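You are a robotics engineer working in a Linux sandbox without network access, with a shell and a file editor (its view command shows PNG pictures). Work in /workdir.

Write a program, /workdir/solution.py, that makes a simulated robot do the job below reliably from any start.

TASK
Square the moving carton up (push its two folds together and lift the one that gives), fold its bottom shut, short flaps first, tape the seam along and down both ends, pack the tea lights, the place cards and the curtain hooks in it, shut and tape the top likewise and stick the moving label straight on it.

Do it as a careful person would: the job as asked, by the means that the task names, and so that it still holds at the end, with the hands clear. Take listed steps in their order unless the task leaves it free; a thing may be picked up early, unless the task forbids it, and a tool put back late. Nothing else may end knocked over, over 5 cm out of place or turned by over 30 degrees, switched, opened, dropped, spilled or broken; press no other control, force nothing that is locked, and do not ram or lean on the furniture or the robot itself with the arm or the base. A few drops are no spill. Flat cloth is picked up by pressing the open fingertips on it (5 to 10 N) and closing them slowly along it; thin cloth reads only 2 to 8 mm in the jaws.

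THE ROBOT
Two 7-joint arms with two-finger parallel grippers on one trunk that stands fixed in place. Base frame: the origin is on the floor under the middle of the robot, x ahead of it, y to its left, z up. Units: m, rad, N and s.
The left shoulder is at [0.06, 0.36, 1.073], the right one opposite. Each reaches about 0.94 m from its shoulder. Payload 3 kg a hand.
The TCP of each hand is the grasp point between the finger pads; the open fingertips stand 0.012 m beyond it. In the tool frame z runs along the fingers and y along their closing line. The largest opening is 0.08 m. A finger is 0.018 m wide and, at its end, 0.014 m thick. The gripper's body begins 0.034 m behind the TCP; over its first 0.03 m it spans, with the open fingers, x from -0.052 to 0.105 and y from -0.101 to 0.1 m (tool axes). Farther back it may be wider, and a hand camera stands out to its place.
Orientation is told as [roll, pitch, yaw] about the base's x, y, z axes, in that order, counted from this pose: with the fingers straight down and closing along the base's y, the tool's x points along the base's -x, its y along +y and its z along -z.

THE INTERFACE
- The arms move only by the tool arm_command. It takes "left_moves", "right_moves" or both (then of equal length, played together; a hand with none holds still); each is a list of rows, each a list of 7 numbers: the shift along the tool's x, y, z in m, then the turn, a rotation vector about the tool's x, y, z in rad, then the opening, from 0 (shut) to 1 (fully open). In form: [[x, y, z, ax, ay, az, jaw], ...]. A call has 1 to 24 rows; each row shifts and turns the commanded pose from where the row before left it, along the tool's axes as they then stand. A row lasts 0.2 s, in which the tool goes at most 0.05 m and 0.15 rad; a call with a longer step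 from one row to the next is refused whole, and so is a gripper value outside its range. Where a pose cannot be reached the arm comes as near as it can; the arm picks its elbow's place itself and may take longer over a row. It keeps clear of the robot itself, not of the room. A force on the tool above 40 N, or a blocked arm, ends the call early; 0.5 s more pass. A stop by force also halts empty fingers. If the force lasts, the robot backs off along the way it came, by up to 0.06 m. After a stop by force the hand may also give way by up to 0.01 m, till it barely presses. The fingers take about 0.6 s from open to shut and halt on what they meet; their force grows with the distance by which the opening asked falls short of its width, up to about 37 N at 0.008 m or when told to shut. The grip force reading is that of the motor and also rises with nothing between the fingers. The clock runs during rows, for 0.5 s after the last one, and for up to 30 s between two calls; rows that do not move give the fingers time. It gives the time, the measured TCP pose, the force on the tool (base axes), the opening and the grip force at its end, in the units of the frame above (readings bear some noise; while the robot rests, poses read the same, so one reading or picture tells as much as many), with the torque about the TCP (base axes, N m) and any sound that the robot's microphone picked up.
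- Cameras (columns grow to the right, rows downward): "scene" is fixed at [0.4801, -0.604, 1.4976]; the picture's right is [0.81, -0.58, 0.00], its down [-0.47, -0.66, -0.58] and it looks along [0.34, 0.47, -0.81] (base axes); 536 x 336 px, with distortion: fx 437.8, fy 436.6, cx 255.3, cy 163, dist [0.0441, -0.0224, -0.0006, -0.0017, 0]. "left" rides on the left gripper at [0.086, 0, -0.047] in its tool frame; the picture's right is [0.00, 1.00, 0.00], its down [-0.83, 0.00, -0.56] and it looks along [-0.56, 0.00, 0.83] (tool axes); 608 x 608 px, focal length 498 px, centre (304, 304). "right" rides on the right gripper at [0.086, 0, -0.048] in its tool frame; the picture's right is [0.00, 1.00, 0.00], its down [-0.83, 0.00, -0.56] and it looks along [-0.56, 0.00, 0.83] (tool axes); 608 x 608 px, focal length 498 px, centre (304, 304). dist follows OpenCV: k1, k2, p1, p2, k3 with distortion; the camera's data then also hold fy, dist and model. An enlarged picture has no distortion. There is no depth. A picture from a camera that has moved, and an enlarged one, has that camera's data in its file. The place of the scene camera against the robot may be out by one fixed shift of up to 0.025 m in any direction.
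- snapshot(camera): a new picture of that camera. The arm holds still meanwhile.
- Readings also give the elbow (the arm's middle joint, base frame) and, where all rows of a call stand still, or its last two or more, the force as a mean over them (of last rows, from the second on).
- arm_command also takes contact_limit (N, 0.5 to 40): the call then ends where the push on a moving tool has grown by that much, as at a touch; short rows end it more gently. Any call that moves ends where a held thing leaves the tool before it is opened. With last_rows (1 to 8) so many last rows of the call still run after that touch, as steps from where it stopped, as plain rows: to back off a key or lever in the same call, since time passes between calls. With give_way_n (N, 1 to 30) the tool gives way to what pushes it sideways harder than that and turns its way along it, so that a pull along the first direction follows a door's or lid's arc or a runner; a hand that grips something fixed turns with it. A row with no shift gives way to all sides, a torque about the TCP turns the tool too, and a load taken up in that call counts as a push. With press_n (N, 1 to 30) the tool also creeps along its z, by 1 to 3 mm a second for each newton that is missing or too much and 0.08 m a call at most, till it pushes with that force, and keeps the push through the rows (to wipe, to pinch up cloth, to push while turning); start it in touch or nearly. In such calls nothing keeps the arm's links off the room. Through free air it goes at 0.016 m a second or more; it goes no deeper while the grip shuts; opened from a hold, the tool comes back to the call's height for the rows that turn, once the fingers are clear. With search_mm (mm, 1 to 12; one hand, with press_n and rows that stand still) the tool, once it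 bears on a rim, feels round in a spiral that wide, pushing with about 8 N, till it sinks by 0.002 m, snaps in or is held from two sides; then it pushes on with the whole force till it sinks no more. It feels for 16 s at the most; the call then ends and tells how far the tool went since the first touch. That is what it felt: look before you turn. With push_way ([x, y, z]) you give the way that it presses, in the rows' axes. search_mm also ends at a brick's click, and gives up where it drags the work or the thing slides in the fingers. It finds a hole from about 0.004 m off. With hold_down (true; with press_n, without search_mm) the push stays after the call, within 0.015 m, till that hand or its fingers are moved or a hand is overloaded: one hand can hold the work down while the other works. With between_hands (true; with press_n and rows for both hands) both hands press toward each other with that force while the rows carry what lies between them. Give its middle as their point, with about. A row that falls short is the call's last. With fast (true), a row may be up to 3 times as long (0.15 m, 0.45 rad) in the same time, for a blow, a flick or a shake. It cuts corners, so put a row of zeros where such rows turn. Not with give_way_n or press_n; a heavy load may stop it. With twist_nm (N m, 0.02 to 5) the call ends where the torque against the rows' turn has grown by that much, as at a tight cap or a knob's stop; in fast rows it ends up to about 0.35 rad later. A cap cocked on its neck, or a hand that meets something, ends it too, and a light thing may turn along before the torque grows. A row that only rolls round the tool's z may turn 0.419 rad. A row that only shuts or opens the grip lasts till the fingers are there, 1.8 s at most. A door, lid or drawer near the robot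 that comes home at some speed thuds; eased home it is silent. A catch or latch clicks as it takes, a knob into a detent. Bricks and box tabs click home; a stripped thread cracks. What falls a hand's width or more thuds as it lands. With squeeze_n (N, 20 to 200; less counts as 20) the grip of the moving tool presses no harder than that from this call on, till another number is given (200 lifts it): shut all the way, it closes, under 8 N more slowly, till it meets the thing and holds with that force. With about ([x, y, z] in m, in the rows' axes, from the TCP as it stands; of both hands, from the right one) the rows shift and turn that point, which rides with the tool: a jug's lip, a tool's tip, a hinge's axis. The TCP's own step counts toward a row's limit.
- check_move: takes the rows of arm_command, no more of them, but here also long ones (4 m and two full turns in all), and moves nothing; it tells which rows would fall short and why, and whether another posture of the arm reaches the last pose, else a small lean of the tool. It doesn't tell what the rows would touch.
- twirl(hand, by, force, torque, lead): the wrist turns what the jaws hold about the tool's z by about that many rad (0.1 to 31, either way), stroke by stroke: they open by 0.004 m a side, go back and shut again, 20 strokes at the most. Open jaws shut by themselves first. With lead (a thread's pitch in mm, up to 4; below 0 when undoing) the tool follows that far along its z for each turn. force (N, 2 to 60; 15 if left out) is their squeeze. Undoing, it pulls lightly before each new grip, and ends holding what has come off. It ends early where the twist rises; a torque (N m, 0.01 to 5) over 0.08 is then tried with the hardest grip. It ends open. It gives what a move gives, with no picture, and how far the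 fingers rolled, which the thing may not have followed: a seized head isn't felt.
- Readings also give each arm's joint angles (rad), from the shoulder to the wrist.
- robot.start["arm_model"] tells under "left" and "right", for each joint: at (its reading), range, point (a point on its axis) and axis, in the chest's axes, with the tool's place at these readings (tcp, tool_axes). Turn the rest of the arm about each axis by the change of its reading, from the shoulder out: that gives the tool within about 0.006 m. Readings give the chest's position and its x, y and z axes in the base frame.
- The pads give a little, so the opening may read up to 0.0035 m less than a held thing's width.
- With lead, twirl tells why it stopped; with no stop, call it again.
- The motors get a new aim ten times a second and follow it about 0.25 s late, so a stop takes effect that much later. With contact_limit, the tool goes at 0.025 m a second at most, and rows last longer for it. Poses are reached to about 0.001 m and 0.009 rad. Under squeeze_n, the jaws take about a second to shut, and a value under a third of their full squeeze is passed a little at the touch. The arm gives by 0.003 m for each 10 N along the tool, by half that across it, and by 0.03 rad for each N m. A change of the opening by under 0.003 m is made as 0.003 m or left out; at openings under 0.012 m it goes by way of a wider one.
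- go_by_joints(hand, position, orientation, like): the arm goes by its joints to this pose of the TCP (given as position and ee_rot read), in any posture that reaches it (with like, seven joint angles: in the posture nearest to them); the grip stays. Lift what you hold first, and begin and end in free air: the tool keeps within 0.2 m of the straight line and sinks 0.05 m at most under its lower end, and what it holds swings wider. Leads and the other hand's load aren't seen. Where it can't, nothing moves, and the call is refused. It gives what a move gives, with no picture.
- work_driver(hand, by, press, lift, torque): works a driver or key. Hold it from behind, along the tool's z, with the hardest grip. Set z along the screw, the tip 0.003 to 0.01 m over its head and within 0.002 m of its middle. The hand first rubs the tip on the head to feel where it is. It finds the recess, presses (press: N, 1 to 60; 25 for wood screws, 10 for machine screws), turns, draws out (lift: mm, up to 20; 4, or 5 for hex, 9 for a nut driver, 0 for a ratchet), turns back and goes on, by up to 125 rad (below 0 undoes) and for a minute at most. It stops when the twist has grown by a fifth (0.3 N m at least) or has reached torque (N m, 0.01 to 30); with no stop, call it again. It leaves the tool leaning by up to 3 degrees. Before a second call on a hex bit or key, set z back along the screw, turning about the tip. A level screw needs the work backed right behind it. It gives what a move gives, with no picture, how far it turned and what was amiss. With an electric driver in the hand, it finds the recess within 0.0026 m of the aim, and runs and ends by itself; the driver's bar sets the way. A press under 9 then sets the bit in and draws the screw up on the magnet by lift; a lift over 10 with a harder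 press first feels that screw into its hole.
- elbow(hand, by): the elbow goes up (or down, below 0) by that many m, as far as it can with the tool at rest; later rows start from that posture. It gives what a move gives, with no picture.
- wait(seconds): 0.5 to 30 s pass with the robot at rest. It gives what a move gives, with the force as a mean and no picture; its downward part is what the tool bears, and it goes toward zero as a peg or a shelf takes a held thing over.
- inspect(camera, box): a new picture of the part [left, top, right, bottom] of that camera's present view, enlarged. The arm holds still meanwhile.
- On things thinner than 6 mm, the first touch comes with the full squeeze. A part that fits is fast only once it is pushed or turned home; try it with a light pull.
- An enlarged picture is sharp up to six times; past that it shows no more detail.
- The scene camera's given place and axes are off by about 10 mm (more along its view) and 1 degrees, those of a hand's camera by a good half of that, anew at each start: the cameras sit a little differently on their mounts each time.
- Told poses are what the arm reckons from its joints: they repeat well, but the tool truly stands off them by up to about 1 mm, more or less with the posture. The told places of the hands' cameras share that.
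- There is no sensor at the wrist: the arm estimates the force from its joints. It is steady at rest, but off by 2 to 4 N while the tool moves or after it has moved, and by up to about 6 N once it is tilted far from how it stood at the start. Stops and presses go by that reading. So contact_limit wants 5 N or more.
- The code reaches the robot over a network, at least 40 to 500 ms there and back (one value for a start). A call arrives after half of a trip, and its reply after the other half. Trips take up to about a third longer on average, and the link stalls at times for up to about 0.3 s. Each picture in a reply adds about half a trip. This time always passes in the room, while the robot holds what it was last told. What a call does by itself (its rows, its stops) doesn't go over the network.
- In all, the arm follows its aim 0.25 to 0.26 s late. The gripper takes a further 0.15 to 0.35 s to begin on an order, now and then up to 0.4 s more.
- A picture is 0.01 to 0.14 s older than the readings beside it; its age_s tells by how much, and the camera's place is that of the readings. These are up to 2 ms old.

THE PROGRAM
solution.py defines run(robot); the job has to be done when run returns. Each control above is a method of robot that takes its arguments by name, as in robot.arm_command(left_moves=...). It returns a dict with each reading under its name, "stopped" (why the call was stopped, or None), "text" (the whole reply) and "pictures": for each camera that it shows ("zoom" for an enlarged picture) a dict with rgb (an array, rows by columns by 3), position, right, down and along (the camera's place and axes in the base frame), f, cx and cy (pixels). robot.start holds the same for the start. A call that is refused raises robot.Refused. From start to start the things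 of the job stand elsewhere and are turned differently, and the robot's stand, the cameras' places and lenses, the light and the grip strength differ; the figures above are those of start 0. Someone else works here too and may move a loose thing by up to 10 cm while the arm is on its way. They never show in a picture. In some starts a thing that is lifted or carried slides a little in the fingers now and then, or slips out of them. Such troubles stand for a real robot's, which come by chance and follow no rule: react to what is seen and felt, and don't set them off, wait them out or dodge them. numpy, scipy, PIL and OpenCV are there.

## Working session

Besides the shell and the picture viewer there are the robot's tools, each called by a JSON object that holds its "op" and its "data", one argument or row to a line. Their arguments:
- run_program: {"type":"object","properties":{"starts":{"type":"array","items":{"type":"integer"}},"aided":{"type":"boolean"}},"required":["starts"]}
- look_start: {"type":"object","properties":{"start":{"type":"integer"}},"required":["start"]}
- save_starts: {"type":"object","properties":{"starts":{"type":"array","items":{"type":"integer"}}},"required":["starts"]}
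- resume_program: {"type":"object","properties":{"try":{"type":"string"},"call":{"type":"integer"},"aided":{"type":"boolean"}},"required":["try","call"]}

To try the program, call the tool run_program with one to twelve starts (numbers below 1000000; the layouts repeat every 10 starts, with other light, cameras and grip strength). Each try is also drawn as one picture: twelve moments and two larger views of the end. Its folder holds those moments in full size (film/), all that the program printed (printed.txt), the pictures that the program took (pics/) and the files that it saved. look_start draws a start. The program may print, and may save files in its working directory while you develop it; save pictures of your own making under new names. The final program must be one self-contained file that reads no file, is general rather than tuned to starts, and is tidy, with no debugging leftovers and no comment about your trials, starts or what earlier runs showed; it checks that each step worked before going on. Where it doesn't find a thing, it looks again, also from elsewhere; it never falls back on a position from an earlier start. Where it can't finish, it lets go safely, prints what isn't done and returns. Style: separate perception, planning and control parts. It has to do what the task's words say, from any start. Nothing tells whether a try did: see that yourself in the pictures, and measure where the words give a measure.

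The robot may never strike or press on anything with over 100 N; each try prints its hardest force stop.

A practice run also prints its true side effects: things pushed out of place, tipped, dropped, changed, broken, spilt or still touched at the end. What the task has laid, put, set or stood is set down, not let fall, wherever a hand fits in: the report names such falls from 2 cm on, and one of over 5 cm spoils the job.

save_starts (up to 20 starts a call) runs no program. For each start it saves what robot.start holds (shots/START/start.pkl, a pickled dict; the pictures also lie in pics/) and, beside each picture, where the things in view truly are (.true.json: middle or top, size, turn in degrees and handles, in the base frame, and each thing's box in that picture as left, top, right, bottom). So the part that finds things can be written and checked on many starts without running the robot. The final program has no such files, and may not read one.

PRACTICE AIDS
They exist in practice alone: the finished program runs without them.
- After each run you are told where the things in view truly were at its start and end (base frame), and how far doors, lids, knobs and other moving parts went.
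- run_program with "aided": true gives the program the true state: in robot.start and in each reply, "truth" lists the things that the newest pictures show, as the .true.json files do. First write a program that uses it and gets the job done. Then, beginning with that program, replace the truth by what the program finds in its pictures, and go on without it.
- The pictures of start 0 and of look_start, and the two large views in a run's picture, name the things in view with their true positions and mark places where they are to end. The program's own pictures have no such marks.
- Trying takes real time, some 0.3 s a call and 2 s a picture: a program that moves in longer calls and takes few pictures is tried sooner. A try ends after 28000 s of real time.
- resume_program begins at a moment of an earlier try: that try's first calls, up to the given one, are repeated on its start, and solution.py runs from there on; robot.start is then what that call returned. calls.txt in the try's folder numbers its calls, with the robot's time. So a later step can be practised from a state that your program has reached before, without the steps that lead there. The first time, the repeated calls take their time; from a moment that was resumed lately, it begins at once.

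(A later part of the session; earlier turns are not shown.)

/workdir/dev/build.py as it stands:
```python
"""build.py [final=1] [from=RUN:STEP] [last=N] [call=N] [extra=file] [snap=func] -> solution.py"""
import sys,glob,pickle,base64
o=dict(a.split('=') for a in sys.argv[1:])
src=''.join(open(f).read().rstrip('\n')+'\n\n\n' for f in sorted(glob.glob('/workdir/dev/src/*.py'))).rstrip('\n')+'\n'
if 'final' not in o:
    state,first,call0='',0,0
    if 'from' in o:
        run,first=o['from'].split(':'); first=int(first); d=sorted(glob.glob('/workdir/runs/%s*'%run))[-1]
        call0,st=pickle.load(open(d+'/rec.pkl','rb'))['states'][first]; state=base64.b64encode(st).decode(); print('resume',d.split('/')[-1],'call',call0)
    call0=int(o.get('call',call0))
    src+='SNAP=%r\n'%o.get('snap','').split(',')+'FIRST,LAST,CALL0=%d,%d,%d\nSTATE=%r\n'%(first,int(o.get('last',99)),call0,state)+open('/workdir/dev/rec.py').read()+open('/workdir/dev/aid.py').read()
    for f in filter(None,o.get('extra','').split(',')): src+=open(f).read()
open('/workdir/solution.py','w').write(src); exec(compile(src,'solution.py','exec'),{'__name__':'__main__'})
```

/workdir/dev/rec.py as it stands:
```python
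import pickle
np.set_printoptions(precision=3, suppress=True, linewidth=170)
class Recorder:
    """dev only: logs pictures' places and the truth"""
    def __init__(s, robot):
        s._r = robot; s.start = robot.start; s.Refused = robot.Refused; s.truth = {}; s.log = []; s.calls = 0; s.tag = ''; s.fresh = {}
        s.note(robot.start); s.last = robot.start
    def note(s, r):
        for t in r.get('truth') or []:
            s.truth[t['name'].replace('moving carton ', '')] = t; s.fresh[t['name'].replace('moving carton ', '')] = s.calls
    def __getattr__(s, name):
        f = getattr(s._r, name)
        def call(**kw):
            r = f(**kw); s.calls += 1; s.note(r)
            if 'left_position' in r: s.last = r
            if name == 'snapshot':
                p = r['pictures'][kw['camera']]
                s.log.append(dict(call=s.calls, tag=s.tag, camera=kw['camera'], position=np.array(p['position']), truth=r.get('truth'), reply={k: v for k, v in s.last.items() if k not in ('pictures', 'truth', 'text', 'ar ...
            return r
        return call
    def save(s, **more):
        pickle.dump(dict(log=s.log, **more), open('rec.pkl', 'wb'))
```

View /workdir/v/a.png

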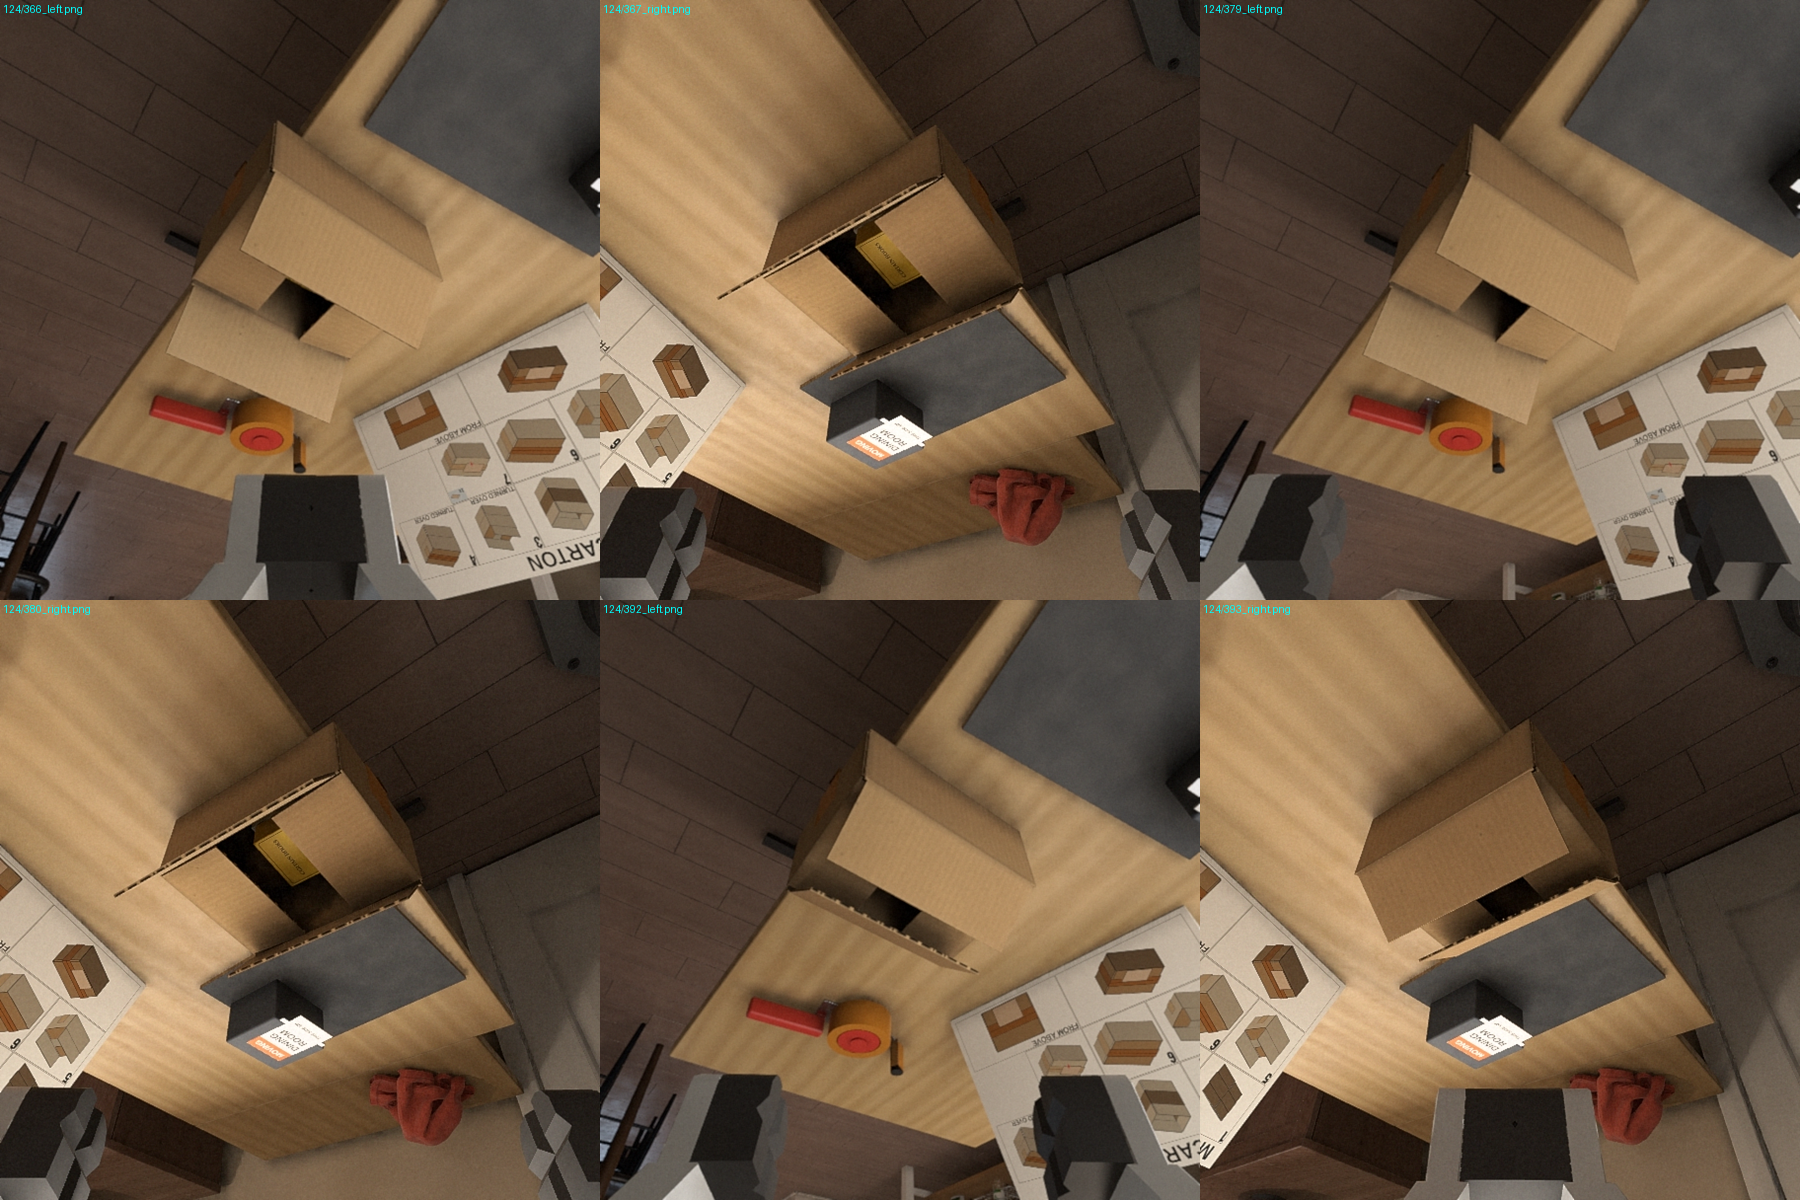

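```bash
cd /workdir; grep -l "left the tool" runs/*/printed.txt runs/*/log.txt 2>/dev/null | while read f; do echo "$f: $(grep 'left the tool' $f | head -2 | cut -c1-170 | tr '\n' '|')"; done | grep -iv "gun\|tape the\|make room" | head -30; echo; grep -h "Could not" runs/1[12][0-9]_start1*/printed.txt | cut -c1-130 | sort | uniq -c | sort -rn | head -40
```

```text
runs/014_start0/printed.txt:    NOTE ['stopped in row 4 (right hand): the held thing left the tool; the commanded pose is now the measured one']|
runs/094_start85/printed.txt: 0 stopped in row 1 (right hand): the held thing left the tool; the commanded pose is now the measured one [-1.1  3.4  2.6] 0.0 [0.3 1.3 2.3] []|
runs/113_start107/printed.txt: Could not pack the curtain hooks: the arm stopped: stopped in row 4 (left hand): the held thing left the tool; the commanded pose is now the measured one|
runs/122_start130/printed.txt: Could not pack the place cards: the arm stopped: stopped in row 19 (right hand): the held thing left the tool; the commanded pose is now the measured one|
runs/123_start139/printed.txt: Could not pack the tea lights: the arm stopped: stopped in row 4 (right hand): the held thing left the tool; the commanded pose is now the measured one|
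runs/085_start71/log.txt:    !! #229 the arm stopped: stopped in row 5 (right hand): the held thing left the tool; the commanded pose is now the measured one ['stow:1874', 'pack:1894'] [ 0.1 -0.5 |Could not pack the tea lights: the arm stopped: stopped in row 5 (right hand): the held thing left the tool; the commanded pose is now the measured one|
runs/096_start96/log.txt:    !! #279 the arm stopped: stopped in row 5 (left hand): the held thing left the tool; the commanded pose is now the measured one ['bring_near:1901', 'pack:1927'] [-0.7 |Could not pack the curtain hooks: the arm stopped: stopped in row 5 (left hand): the held thing left the tool; the commanded pose is now the measured one|
runs/109_start33/log.txt:    !! #303 the arm stopped: stopped in row 8 (right hand): the held thing left the tool; the commanded pose is now the measured one ['stow:2017', 'pack:2036'] [-0.4 -0.5 |Could not pack the place cards: the arm stopped: stopped in row 8 (right hand): the held thing left the tool; the commanded pose is now the measured one|
runs/112_start26/log.txt:    !! #323 the arm stopped: stopped in row 5 (right hand): the held thing left the tool; the commanded pose is now the measured one ['stow:2040', 'pack:2059'] [ 0.1 -0.5 |Could not pack the curtain hooks: the arm stopped: stopped in row 5 (right hand): the held thing left the tool; the commanded pose is now the measured one|
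runs/112_start57/log.txt:    !! #287 the arm stopped: stopped in row 10 (left hand): the held thing left the tool; the commanded pose is now the measured one ['set_down:1646', 'bring_near:2033', '|Could not pack the curtain hooks: the arm stopped: stopped in row 10 (left hand): the held thing left the tool; the commanded pose is now the measured one|
runs/121_start116/log.txt:    !! #286 the arm stopped: stopped in row 9 (right hand): the held thing left the tool; the commanded pose is now the measured one ['stow:2175', 'pack:2194'] [-0.4 -0.5 |Could not pack the curtain hooks: the arm stopped: stopped in row 9 (right hand): the held thing left the tool; the commanded pose is now the measured one|
runs/121_start117/log.txt:    !! #270 the arm stopped: stopped in row 5 (left hand): the held thing left the tool; the commanded pose is now the measured one ['set_down:1729', 'bring_near:2168', 'p|Could not pack the curtain hooks: the arm stopped: stopped in row 5 (left hand): the held thing left the tool; the commanded pose is now the measured one|

     10 Could not pack the place cards: the place cards cannot be seen
      5 Could not tape the top: the hand cannot get at the gun
      5 Could not tape the bottom: the tape gun cannot be seen
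      5 Could not pack the curtain hooks: the hands cannot get at the curtain hooks
      3 Could not look round: the board cannot be seen
      2 Could not pack the curtain hooks: the right hand fell short by 0.007 m and 1 degrees
      2 Could not pack the curtain hooks: something is in the way of the hand
      1 OK | Could not pack the curtain hooks: the arm stopped: stopped in row 9 (right hand): the held
      1 OK | Could not pack the curtain hooks: the arm stopped: stopped in row 5 (left hand): the held 
      1 FAILED | Could not tape the top: the gun hangs askew in the jaws | Could not tape the top: the gun hangs askew in the jaws | Could
      1 FAILED | Could not tape the bottom: the robot refused: it found no way there; nothing moved | Could not tape the bottom: the robot
      1 FAILED | Could not tape the bottom: the gun still stands on edge
      1 Could not tape the top: the arm stopped: stopped in row 4 (right hand): the held thing left the tool; the commanded pose is now th
      1 Could not tape the top: the arm stopped: stopped in row 10 (right hand): the held thing left the tool; the commanded pose is now t
      1 Could not tape the bottom: the arm stopped: stopped in row 7 (right hand): the held thing left the tool; the commanded pose is now
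      1 Could not pack the tea lights: the arm stopped: stopped in row 4 (right hand): the held thing left the tool; the commanded pose is
      1 Could not pack the place cards: they do not show in the carton
      1 Could not pack the place cards: the fingers missed the place cards
      1 Could not pack the place cards: the arm stopped: stopped in row 19 (right hand): the held thing left the tool; the commanded pose 
      1 Could not pack the place cards: something is in the way of the hand
      1 Could not pack the curtain hooks: the fingers missed the curtain hooks
      1 Could not pack the curtain hooks: the arm stopped: stopped in row 8 (right hand): the held thing left the tool; the commanded pose
      1 Could not pack the curtain hooks: the arm stopped: stopped in row 4 (left hand): the held thing left the tool; the commanded pose 
      1 Could not lay the tape gun aside: the arm stopped: stopped in row 5 (right hand): the held thing left the tool; the commanded pose
      1 Could not fold the long top flaps: the left hand fell short by 0.020 m and 0 degrees
```

```bash
cd /workdir; python3 dev/build.py
```

```text
(no output)
```

{"op": "run_program", "data": {
  "starts": [144,145,148,149,150,151,152,153],
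  "aided": true
}}

```text
start 144: the program ran to its end; ended at 1262 s after 463 calls; force stops 0; side effects: none; picture: runs/127_start144/film.png
truly, at the start (base frame, m): moving carton middle [0.797, -0.275, 0.742], turned -94.0 degrees; tea lights middle [0.705, -0.086, 0.77], turned -3.0 degrees; moving carton inside top [0.752, -0.272, 0.823], turned -94.0 degrees; place cards middle [0.674, 0.031, 0.764], turned -89.0 degrees; curtain hooks middle [0.759, 0.034, 0.766], turned -80.0 degrees; moving label middle [0.893, -0.003, 0.824], turned -85.0 degrees; black felt board middle [0.812, -0.001, 0.744], turned -85.0 degrees; moving carton back bottom flap middle [0.695, -0.428, 0.751], turned to 0.0 degrees (shut 90.0, open 0.0); label feeder middle [0.919, -0.001, 0.786], turned -85.0 degrees; moving carton front bottom flap middle [0.705, -0.269, 0.742], turned to 0.0 degrees (shut 90.0, open 0.0); moving carton left bottom flap middle [0.711, -0.239, 0.748], turned to 0.0 degrees (shut 90.0, open 0.0); moving carton right bottom flap middle [0.697, -0.459, 0.745], turned to -0.0 degrees (shut 90.0, open 0.0); moving carton back wall middle [0.786, -0.435, 0.751], turned to 178.0 degrees (shut 90.0, open 0.0); red t-shirt middle [0.858, 0.428, 0.772], its own corners (two of the hem, then the upper outer ends) [[0.779, 0.423, 0.741], [0.851, 0.432, 0.741], [0.907, 0.329, 0.741], [0.803, 0.505, 0.741]], the middle of its top edge [0.942, 0.405, 0.745], 20% lying open; moving carton left wall middle [0.799, -0.245, 0.748], turned to 2.0 degrees (shut 90.0, open 0.0); moving carton right wall middle [0.784, -0.465, 0.745], turned to 2.0 degrees (shut 90.0, open 0.0)
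truly, at the end (base frame, m): moving carton middle [0.679, -0.203, 0.792], turned 0.0 degrees; moving label middle [0.679, -0.247, 0.845], turned -90.0 degrees; moving carton back top flap middle [0.673, -0.326, 0.843], turned to 89.8 degrees (shut 90.0, open 0.0); moving carton left top flap middle [0.605, -0.286, 0.839], turned to 89.7 degrees (shut 90.0, open 0.0); moving carton front top flap middle [0.679, -0.244, 0.843], turned to 90.0 degrees (shut 90.0, open 0.0)
truly, parts that move: moving carton back bottom flap turns from 90 (shut) to 0 (open) degrees: 0 at the start, -4.3 to 90.3 on the way, 90 at the end; moving carton front bottom flap turns from 90 (shut) to 0 (open) degrees: 0 at the start, -0.1 to 90.3 on the way, 90 at the end; moving carton left bottom flap turns from 90 (shut) to 0 (open) degrees: 0 at the start, 0 to 97.5 on the way, 89.7 at the end; moving carton right bottom flap turns from 90 (shut) to 0 (open) degrees: -0 at the start, -0 to 97.6 on the way, 89.7 at the end; moving carton back wall turns from 90 (shut) to 0 (open) degrees: 178 at the start, 45 to 178 on the way, 87.9 at the end; moving carton left wall turns from 90 (shut) to 0 (open) degrees: 2 at the start, 2 to 135 on the way, 92.1 at the end; moving carton right wall turns from 90 (shut) to 0 (open) degrees: 2 at the start, 2 to 135 on the way, 92.1 at the end; moving carton back top flap turns from 90 (shut) to 0 (open) degrees: 0 at the start, -59.7 to 90.1 on the way, 89.8 at the end
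OK | Could not spread the long flaps: the fingers missed the tea lights

start 145: the program ran to its end; ended at 1345 s after 462 calls; force stops 0; side effects: none; picture: runs/127_start145/film.png
truly, at the start (base frame, m): moving carton middle [0.721, -0.081, 0.742], turned -79.0 degrees; tea lights middle [0.681, 0.113, 0.77], turned -5.0 degrees; moving carton inside top [0.677, -0.089, 0.823], turned -79.0 degrees; place cards middle [0.655, 0.232, 0.764], turned -91.0 degrees; curtain hooks middle [0.74, 0.231, 0.766], turned -82.0 degrees; moving label middle [0.872, 0.188, 0.824], turned -87.0 degrees; moving carton back bottom flap middle [0.662, -0.255, 0.751], turned to 0.0 degrees (shut 90.0, open 0.0); moving carton right bottom flap middle [0.671, -0.284, 0.745], turned to -0.0 degrees (shut 90.0, open 0.0); moving carton front bottom flap middle [0.632, -0.098, 0.742], turned to 0.0 degrees (shut 90.0, open 0.0); moving carton left bottom flap middle [0.63, -0.067, 0.748], turned to 0.0 degrees (shut 90.0, open 0.0); moving carton back wall middle [0.752, -0.238, 0.751], turned to 178.0 degrees (shut 90.0, open 0.0); moving carton right wall middle [0.757, -0.267, 0.745], turned to 2.0 degrees (shut 90.0, open 0.0); black felt board middle [0.792, 0.194, 0.744], turned -87.0 degrees; moving carton left wall middle [0.716, -0.051, 0.748], turned to 2.0 degrees (shut 90.0, open 0.0); moving carton back top flap middle [0.841, -0.22, 0.751], turned to 0.0 degrees (shut 90.0, open 0.0); moving carton right top flap middle [0.843, -0.251, 0.745], turned to -0.0 degrees (shut 90.0, open 0.0)
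truly, at the end (base frame, m): moving carton middle [0.655, -0.143, 0.792], turned 0.0 degrees; moving label middle [0.654, -0.184, 0.845], turned -90.0 degrees; moving carton back top flap middle [0.649, -0.266, 0.843], turned to 90.0 degrees (shut 90.0, open 0.0); moving carton left top flap middle [0.581, -0.227, 0.839], turned to 89.9 degrees (shut 90.0, open 0.0); moving carton front top flap middle [0.655, -0.184, 0.843], turned to 90.2 degrees (shut 90.0, open 0.0)
truly, parts that move: moving carton back bottom flap turns from 90 (shut) to 0 (open) degrees: 0 at the start, -4 to 90.3 on the way, 90 at the end; moving carton right bottom flap turns from 90 (shut) to 0 (open) degrees: -0 at the start, -0 to 96.8 on the way, 89.7 at the end; moving carton front bottom flap turns from 90 (shut) to 0 (open) degrees: 0 at the start, -1.1 to 90.3 on the way, 90 at the end; moving carton left bottom flap turns from 90 (shut) to 0 (open) degrees: 0 at the start, 0 to 98.3 on the way, 89.7 at the end; moving carton back wall turns from 90 (shut) to 0 (open) degrees: 178 at the start, 45 to 178 on the way, 88 at the end; moving carton right wall turns from 90 (shut) to 0 (open) degrees: 2 at the start, 2 to 135 on the way, 92 at the end; moving carton left wall turns from 90 (shut) to 0 (open) degrees: 2 at the start, 2 to 135 on the way, 92 at the end; moving carton back top flap turns from 90 (shut) to 0 (open) degrees: 0 at the start, -59.6 to 90.3 on the way, 90 at the end
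OK | Could not tape the bottom: the arm stopped: stopped in row 4 (right hand): the held thing

start 148: the program ran to its end; ended at 1057 s after 423 calls; force stops 0; side effects: none; picture: runs/127_start148/film.png
truly, at the start (base frame, m): moving carton middle [0.71, -0.219, 0.742], turned -95.0 degrees; tea lights middle [0.635, 0.021, 0.77], turned -7.0 degrees; moving carton inside top [0.666, -0.215, 0.823], turned -95.0 degrees; place cards middle [0.614, 0.14, 0.764], turned -93.0 degrees; curtain hooks middle [0.699, 0.136, 0.766], turned -84.0 degrees; moving label middle [0.83, 0.088, 0.824], turned -89.0 degrees; moving carton back bottom flap middle [0.606, -0.37, 0.751], turned to 0.0 degrees (shut 90.0, open 0.0); moving carton back wall middle [0.697, -0.378, 0.751], turned to 178.0 degrees (shut 90.0, open 0.0); moving carton front bottom flap middle [0.619, -0.211, 0.742], turned to 0.0 degrees (shut 90.0, open 0.0); moving carton left bottom flap middle [0.626, -0.181, 0.748], turned to 0.0 degrees (shut 90.0, open 0.0); moving carton right wall middle [0.694, -0.408, 0.745], turned to 2.0 degrees (shut 90.0, open 0.0); black felt board middle [0.749, 0.097, 0.744], turned -89.0 degrees; moving carton left wall middle [0.713, -0.188, 0.748], turned to 2.0 degrees (shut 90.0, open 0.0); moving carton back top flap middle [0.788, -0.386, 0.751], turned to 0.0 degrees (shut 90.0, open 0.0); moving carton right top flap middle [0.781, -0.415, 0.745], turned to -0.0 degrees (shut 90.0, open 0.0); moving carton front top flap middle [0.801, -0.226, 0.742], turned to 0.0 degrees (shut 90.0, open 0.0)
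truly, at the end (base frame, m): moving carton middle [0.659, -0.14, 0.792], turned -1.0 degrees; moving label middle [0.667, -0.183, 0.845], turned -90.0 degrees; moving carton front top flap middle [0.659, -0.181, 0.843], turned to 90.2 degrees (shut 90.0, open 0.0); moving carton back top flap middle [0.665, -0.263, 0.843], turned to 90.0 degrees (shut 90.0, open 0.0); moving carton left top flap middle [0.591, -0.22, 0.839], turned to 89.9 degrees (shut 90.0, open 0.0)
truly, parts that move: moving carton back bottom flap turns from 90 (shut) to 0 (open) degrees: 0 at the start, -5.2 to 90.3 on the way, 90 at the end; moving carton back wall turns from 90 (shut) to 0 (open) degrees: 178 at the start, 45 to 178 on the way, 92.4 at the end; moving carton front bottom flap turns from 90 (shut) to 0 (open) degrees: 0 at the start, -1 to 90.3 on the way, 90 at the end; moving carton left bottom flap turns from 90 (shut) to 0 (open) degrees: 0 at the start, 0 to 98.1 on the way, 89.7 at the end; moving carton right wall turns from 90 (shut) to 0 (open) degrees: 2 at the start, 2 to 135 on the way, 87.6 at the end; moving carton left wall turns from 90 (shut) to 0 (open) degrees: 2 at the start, 2 to 135 on the way, 87.6 at the end; moving carton back top flap turns from 90 (shut) to 0 (open) degrees: 0 at the start, -59.7 to 90.3 on the way, 90 at the end; moving carton right top flap turns from 90 (shut) to 0 (open) degrees: -0 at the start, -0.1 to 97.7 on the way, 89.9 at the end
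OK

start 149: the program ran to its end; ended at 1219 s after 435 calls; force stops 0; side effects: none; picture: runs/127_start149/film.png
truly, at the start (base frame, m): moving carton middle [0.725, -0.131, 0.742], turned -89.0 degrees; tea lights middle [0.657, 0.054, 0.77], turned -5.0 degrees; moving carton inside top [0.68, -0.131, 0.823], turned -89.0 degrees; place cards middle [0.631, 0.172, 0.764], turned -91.0 degrees; curtain hooks middle [0.716, 0.172, 0.766], turned -82.0 degrees; moving label middle [0.848, 0.129, 0.824], turned -87.0 degrees; moving carton front bottom flap middle [0.633, -0.132, 0.742], turned to 0.0 degrees (shut 90.0, open 0.0); moving carton back bottom flap middle [0.637, -0.292, 0.751], turned to 0.0 degrees (shut 90.0, open 0.0); moving carton left bottom flap middle [0.637, -0.102, 0.748], turned to 0.0 degrees (shut 90.0, open 0.0); moving carton right bottom flap middle [0.641, -0.322, 0.745], turned to -0.0 degrees (shut 90.0, open 0.0); moving carton back wall middle [0.728, -0.29, 0.751], turned to 178.0 degrees (shut 90.0, open 0.0); moving carton left wall middle [0.724, -0.1, 0.748], turned to 2.0 degrees (shut 90.0, open 0.0); moving carton right wall middle [0.728, -0.321, 0.745], turned to 2.0 degrees (shut 90.0, open 0.0); moving carton left top flap middle [0.812, -0.099, 0.748], turned to 0.0 degrees (shut 90.0, open 0.0); moving carton front top flap middle [0.816, -0.129, 0.742], turned to 0.0 degrees (shut 90.0, open 0.0); moving carton back top flap middle [0.819, -0.289, 0.751], turned to 0.0 degrees (shut 90.0, open 0.0)
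truly, at the end (base frame, m): moving carton middle [0.665, -0.144, 0.792], turned -1.0 degrees; moving label middle [0.666, -0.186, 0.845], turned -92.0 degrees; moving carton back top flap middle [0.656, -0.266, 0.843], turned to 90.0 degrees (shut 90.0, open 0.0); moving carton left top flap middle [0.589, -0.225, 0.839], turned to 89.9 degrees (shut 90.0, open 0.0); moving carton front top flap middle [0.664, -0.184, 0.843], turned to 90.2 degrees (shut 90.0, open 0.0)
truly, parts that move: moving carton front bottom flap turns from 90 (shut) to 0 (open) degrees: 0 at the start, -0.2 to 90.3 on the way, 90 at the end; moving carton back bottom flap turns from 90 (shut) to 0 (open) degrees: 0 at the start, -5 to 90.3 on the way, 90 at the end; moving carton left bottom flap turns from 90 (shut) to 0 (open) degrees: 0 at the start, 0 to 97 on the way, 89.7 at the end; moving carton right bottom flap turns from 90 (shut) to 0 (open) degrees: -0 at the start, -0 to 97.1 on the way, 89.7 at the end; moving carton back wall turns from 90 (shut) to 0 (open) degrees: 178 at the start, 45 to 178 on the way, 88 at the end; moving carton left wall turns from 90 (shut) to 0 (open) degrees: 2 at the start, 2 to 135 on the way, 92 at the end; moving carton right wall turns from 90 (shut) to 0 (open) degrees: 2 at the start, 2 to 135 on the way, 92 at the end; moving carton left top flap turns from 90 (shut) to 0 (open) degrees: 0 at the start, 0 to 96.7 on the way, 89.9 at the end
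OK | Could not pack the curtain hooks: the fingers missed the curtain hooks

start 150: the program ran to its end; ended at 1272 s after 422 calls; force stops 0; side effects: none; picture: runs/127_start150/film.png
truly, at the start (base frame, m): moving carton middle [0.738, -0.127, 0.742], turned -94.0 degrees; tea lights middle [0.657, 0.07, 0.77], turned -7.0 degrees; moving carton inside top [0.693, -0.124, 0.823], turned -94.0 degrees; place cards middle [0.636, 0.19, 0.764], turned -93.0 degrees; curtain hooks middle [0.721, 0.186, 0.766], turned -84.0 degrees; moving label middle [0.851, 0.138, 0.824], turned -89.0 degrees; black felt board middle [0.771, 0.147, 0.744], turned -89.0 degrees; moving carton back bottom flap middle [0.637, -0.281, 0.751], turned to 0.0 degrees (shut 90.0, open 0.0); moving carton right bottom flap middle [0.639, -0.311, 0.745], turned to -0.0 degrees (shut 90.0, open 0.0); moving carton front bottom flap middle [0.647, -0.121, 0.742], turned to 0.0 degrees (shut 90.0, open 0.0); moving carton left bottom flap middle [0.652, -0.091, 0.748], turned to 0.0 degrees (shut 90.0, open 0.0); moving carton back wall middle [0.728, -0.286, 0.751], turned to 178.0 degrees (shut 90.0, open 0.0); label feeder middle [0.877, 0.138, 0.786], turned -89.0 degrees; moving carton right wall middle [0.726, -0.317, 0.745], turned to 2.0 degrees (shut 90.0, open 0.0); moving carton left wall middle [0.74, -0.097, 0.748], turned to 2.0 degrees (shut 90.0, open 0.0); moving carton back top flap middle [0.819, -0.292, 0.751], turned to 0.0 degrees (shut 90.0, open 0.0)
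truly, at the end (base frame, m): moving carton middle [0.657, -0.143, 0.792], turned -2.0 degrees; moving label middle [0.659, -0.185, 0.845], turned -92.0 degrees; moving carton back top flap middle [0.653, -0.266, 0.843], turned to 90.0 degrees (shut 90.0, open 0.0); moving carton front top flap middle [0.655, -0.184, 0.843], turned to 90.2 degrees (shut 90.0, open 0.0); moving carton left top flap middle [0.583, -0.223, 0.839], turned to 89.9 degrees (shut 90.0, open 0.0)
truly, parts that move: moving carton back bottom flap turns from 90 (shut) to 0 (open) degrees: 0 at the start, -6 to 90.3 on the way, 90 at the end; moving carton right bottom flap turns from 90 (shut) to 0 (open) degrees: -0 at the start, -0 to 97.5 on the way, 89.7 at the end; moving carton front bottom flap turns from 90 (shut) to 0 (open) degrees: 0 at the start, 0 to 90.3 on the way, 90 at the end; moving carton left bottom flap turns from 90 (shut) to 0 (open) degrees: 0 at the start, 0 to 97.7 on the way, 89.7 at the end; moving carton back wall turns from 90 (shut) to 0 (open) degrees: 178 at the start, 45 to 178 on the way, 90.2 at the end; moving carton right wall turns from 90 (shut) to 0 (open) degrees: 2 at the start, 2 to 135 on the way, 89.8 at the end; moving carton left wall turns from 90 (shut) to 0 (open) degrees: 2 at the start, 2 to 135 on the way, 89.8 at the end; moving carton back top flap turns from 90 (shut) to 0 (open) degrees: 0 at the start, -59.8 to 90.3 on the way, 90 at the end
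OK

start 151: the program ran to its end; ended at 1077 s after 424 calls; force stops 0; side effects: none; picture: runs/127_start151/film.png
truly, at the start (base frame, m): moving carton middle [0.736, -0.14, 0.742], turned -93.0 degrees; tea lights middle [0.671, 0.053, 0.77], turned -6.0 degrees; moving carton inside top [0.691, -0.138, 0.823], turned -93.0 degrees; place cards middle [0.647, 0.172, 0.764], turned -92.0 degrees; curtain hooks middle [0.732, 0.171, 0.766], turned -83.0 degrees; moving label middle [0.864, 0.126, 0.824], turned -88.0 degrees; moving carton back bottom flap middle [0.636, -0.295, 0.751], turned to 0.0 degrees (shut 90.0, open 0.0); moving carton front bottom flap middle [0.645, -0.135, 0.742], turned to 0.0 degrees (shut 90.0, open 0.0); moving carton left bottom flap middle [0.65, -0.105, 0.748], turned to 0.0 degrees (shut 90.0, open 0.0); moving carton right bottom flap middle [0.639, -0.325, 0.745], turned to -0.0 degrees (shut 90.0, open 0.0); moving carton back wall middle [0.727, -0.3, 0.751], turned to 178.0 degrees (shut 90.0, open 0.0); moving carton left wall middle [0.738, -0.11, 0.748], turned to 2.0 degrees (shut 90.0, open 0.0); moving carton right wall middle [0.726, -0.33, 0.745], turned to 2.0 degrees (shut 90.0, open 0.0); moving carton back top flap middle [0.819, -0.305, 0.751], turned to 0.0 degrees (shut 90.0, open 0.0); moving carton left top flap middle [0.825, -0.115, 0.748], turned to 0.0 degrees (shut 90.0, open 0.0); moving carton front top flap middle [0.827, -0.145, 0.742], turned to 0.0 degrees (shut 90.0, open 0.0)
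truly, at the end (base frame, m): moving carton middle [0.665, -0.142, 0.792], turned 0.0 degrees; moving label middle [0.666, -0.185, 0.845], turned -90.0 degrees; moving carton back top flap middle [0.661, -0.265, 0.843], turned to 90.0 degrees (shut 90.0, open 0.0); moving carton left top flap middle [0.592, -0.226, 0.839], turned to 89.9 degrees (shut 90.0, open 0.0); moving carton front top flap middle [0.666, -0.183, 0.843], turned to 90.2 degrees (shut 90.0, open 0.0)
truly, parts that move: moving carton back bottom flap turns from 90 (shut) to 0 (open) degrees: 0 at the start, -5.3 to 90.3 on the way, 90 at the end; moving carton front bottom flap turns from 90 (shut) to 0 (open) degrees: 0 at the start, -0.1 to 90.3 on the way, 90 at the end; moving carton left bottom flap turns from 90 (shut) to 0 (open) degrees: 0 at the start, 0 to 97.7 on the way, 89.7 at the end; moving carton right bottom flap turns from 90 (shut) to 0 (open) degrees: -0 at the start, -0 to 97.3 on the way, 89.7 at the end; moving carton back wall turns from 90 (shut) to 0 (open) degrees: 178 at the start, 45 to 178 on the way, 88 at the end; moving carton left wall turns from 90 (shut) to 0 (open) degrees: 2 at the start, 2 to 135 on the way, 92 at the end; moving carton right wall turns from 90 (shut) to 0 (open) degrees: 2 at the start, 2 to 135 on the way, 92 at the end; moving carton back top flap turns from 90 (shut) to 0 (open) degrees: 0 at the start, -59.6 to 90.3 on the way, 90 at the end
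OK

start 152: the program ran to its end; ended at 1243 s after 475 calls; force stops 0; side effects: none; picture: runs/127_start152/film.png
truly, at the start (base frame, m): moving carton middle [0.755, -0.23, 0.742], turned -90.0 degrees; tea lights middle [0.65, -0.03, 0.77], turned -8.0 degrees; moving carton inside top [0.71, -0.23, 0.823], turned -90.0 degrees; place cards middle [0.63, 0.09, 0.764], turned -94.0 degrees; curtain hooks middle [0.715, 0.085, 0.766], turned -85.0 degrees; moving label middle [0.845, 0.035, 0.824], turned -90.0 degrees; moving carton left bottom flap middle [0.667, -0.2, 0.748], turned to 0.0 degrees (shut 90.0, open 0.0); moving carton front bottom flap middle [0.664, -0.23, 0.742], turned to 0.0 degrees (shut 90.0, open 0.0); moving carton back bottom flap middle [0.664, -0.39, 0.751], turned to 0.0 degrees (shut 90.0, open 0.0); moving carton right bottom flap middle [0.667, -0.42, 0.745], turned to -0.0 degrees (shut 90.0, open 0.0)
truly, at the end (base frame, m): moving carton middle [0.658, -0.164, 0.792], turned -5.0 degrees; moving label middle [0.656, -0.207, 0.845], turned -95.0 degrees; moving carton back top flap middle [0.647, -0.286, 0.843], turned to 90.0 degrees (shut 90.0, open 0.0); moving carton left top flap middle [0.58, -0.239, 0.839], turned to 89.9 degrees (shut 90.0, open 0.0); moving carton front top flap middle [0.654, -0.204, 0.843], turned to 90.2 degrees (shut 90.0, open 0.0)
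truly, parts that move: moving carton left bottom flap turns from 90 (shut) to 0 (open) degrees: 0 at the start, 0 to 97.3 on the way, 89.7 at the end; moving carton front bottom flap turns from 90 (shut) to 0 (open) degrees: 0 at the start, -0.9 to 90.3 on the way, 90 at the end; moving carton back bottom flap turns from 90 (shut) to 0 (open) degrees: 0 at the start, -5.4 to 90.3 on the way, 90 at the end; moving carton right bottom flap turns from 90 (shut) to 0 (open) degrees: -0 at the start, -0 to 97.8 on the way, 89.7 at the end; moving carton back wall turns from 90 (shut) to 0 (open) degrees: 178 at the start, 45 to 178 on the way, 90.1 at the end; moving carton left wall turns from 90 (shut) to 0 (open) degrees: 2 at the start, 2 to 135 on the way, 89.9 at the end; moving carton right wall turns from 90 (shut) to 0 (open) degrees: 2 at the start, 2 to 135 on the way, 89.9 at the end; moving carton back top flap turns from 90 (shut) to 0 (open) degrees: 0 at the start, -60.5 to 90.3 on the way, 90 at the end
OK | Could not pack the curtain hooks: the arm stopped: stopped in row 5 (left hand): the held

start 153: the program ran to its end; ended at 1101 s after 432 calls; force stops 0; side effects: none; picture: runs/127_start153/film.png
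truly, at the start (base frame, m): moving carton middle [0.714, -0.177, 0.742], turned -83.0 degrees; tea lights middle [0.664, 0.078, 0.77], turned -12.0 degrees; moving carton inside top [0.67, -0.183, 0.823], turned -83.0 degrees; place cards middle [0.652, 0.199, 0.764], turned -98.0 degrees; curtain hooks middle [0.736, 0.189, 0.766], turned -89.0 degrees; moving label middle [0.863, 0.13, 0.824], turned -94.0 degrees; black felt board middle [0.784, 0.145, 0.744], turned -94.0 degrees; moving carton left bottom flap middle [0.624, -0.158, 0.748], turned to 0.0 degrees (shut 90.0, open 0.0); moving carton front bottom flap middle [0.624, -0.188, 0.742], turned to 0.0 degrees (shut 90.0, open 0.0); label feeder middle [0.889, 0.128, 0.786], turned -94.0 degrees; moving carton back bottom flap middle [0.642, -0.347, 0.751], turned to 0.0 degrees (shut 90.0, open 0.0); moving carton right bottom flap middle [0.65, -0.376, 0.745], turned to -0.0 degrees (shut 90.0, open 0.0); moving carton left wall middle [0.711, -0.147, 0.748], turned to 2.0 degrees (shut 90.0, open 0.0); moving carton back wall middle [0.733, -0.336, 0.751], turned to 178.0 degrees (shut 90.0, open 0.0); moving carton right wall middle [0.737, -0.366, 0.745], turned to 2.0 degrees (shut 90.0, open 0.0); moving carton left top flap middle [0.798, -0.137, 0.748], turned to 0.0 degrees (shut 90.0, open 0.0)
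truly, at the end (base frame, m): moving carton middle [0.661, -0.145, 0.792], turned 0.0 degrees; moving label middle [0.659, -0.187, 0.845], turned -90.0 degrees; moving carton back top flap middle [0.654, -0.268, 0.843], turned to 90.0 degrees (shut 90.0, open 0.0); moving carton left top flap middle [0.586, -0.228, 0.839], turned to 89.9 degrees (shut 90.0, open 0.0); moving carton front top flap middle [0.66, -0.186, 0.843], turned to 90.2 degrees (shut 90.0, open 0.0)
truly, parts that move: moving carton left bottom flap turns from 90 (shut) to 0 (open) degrees: 0 at the start, 0 to 98.5 on the way, 89.7 at the end; moving carton front bottom flap turns from 90 (shut) to 0 (open) degrees: 0 at the start, -0.2 to 90.3 on the way, 90 at the end; moving carton back bottom flap turns from 90 (shut) to 0 (open) degrees: 0 at the start, -5.7 to 90.3 on the way, 90 at the end; moving carton right bottom flap turns from 90 (shut) to 0 (open) degrees: -0 at the start, -0 to 97.3 on the way, 89.7 at the end; moving carton left wall turns from 90 (shut) to 0 (open) degrees: 2 at the start, 2 to 135 on the way, 91.9 at the end; moving carton back wall turns from 90 (shut) to 0 (open) degrees: 178 at the start, 45 to 178 on the way, 88.1 at the end; moving carton right wall turns from 90 (shut) to 0 (open) degrees: 2 at the start, 2 to 135 on the way, 91.9 at the end; moving carton left top flap turns from 90 (shut) to 0 (open) degrees: 0 at the start, 0 to 97.1 on the way, 89.9 at the end
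OK
```

```bash
cd /workdir; for s in 144 145 148 149 150 151 152 153; do echo "== $s"; grep -h '~~\|!!\|NOTSEEN' runs/127_start$s/log.txt | cut -c1-220; done; echo; for s in 144 145 148 149 150 151 152 153; do echo "== $s"; sed -n '/== 12/,/== 15/p' runs/127_start$s/log.txt | grep 'stow\|let_go' | cut -c1-150; done
```

```text
== 144
   !! #219 the fingers missed the tea lights ['take:1771', 'pick:2208', 'relay:2214'] [ 0.6  1.2  0.   0.9 -0.   1.   0.6] [ 0.9 -0.6 -1.   2.  -0.4  1.4 -0.9]
== 145
   !! #149 the arm stopped: stopped in row 4 (right hand): the held thing left the tool; the commanded pose is now the measured one ['tape:2124'] [ 0.6 -0.   0.   1.7  0.   1.2 -0.3] [-0.2  0.5 -0.   1.9 -0.   0.5  0.2]
== 148
== 149
   !! #266 the fingers missed the curtain hooks ['take:1771', 'pick:2208', 'relay:2214'] [-0.6  1.1  0.9  1.7 -0.7  0.6 -1. ] [ 1.  -0.7 -0.9  2.1 -0.4  1.4 -0.7]
  curtain hooks p71,72 r0.07 s0.45 NOTSEEN err (26 -347 2.7)
  curtain hooks p73,74 r0.07 s0.42 NOTSEEN err (26 -347 2.7)
  curtain hooks p75,76 r0.07 s0.59 NOTSEEN err (26 -347 2.7)
== 150
== 151
== 152
   !! #292 the arm stopped: stopped in row 5 (left hand): the held thing left the tool; the commanded pose is now the measured one ['relay:2217', 'bring_near:2242', 'pack:2269'] [ 0.3  0.6  0.1  1.7  0.6  0.7 -1.6] [ 1. 
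  curtain hooks p77,78 r0.07 s0.51 NOTSEEN err (-61 -332 -7.1)
  curtain hooks p79,80 r0.07 s0.39 NOTSEEN err (-61 -332 -7.1)
  curtain hooks p81,82 r0.07 s0.59 NOTSEEN err (-61 -332 -7.1)
== 153

== 144
== 145
   #253 stow:2249  r LIM7 q[-0.9 0.6 1.1 2. -0.3 0.9 2. ] 
   #254 stow:2250  r F[ 1 -1  6] e[0 0 2] 
   #312 let_go:1776  l LIM7 q[ 0.9 1. -0.5 1.4 0.3 1.  2. ] 
== 148
== 149
== 150
== 151
== 152
== 153
```

```bash
cd /workdir; python3 dev/build.py final=1; cmp solution.py dev/final_126.py && echo same
```

```text
same
```

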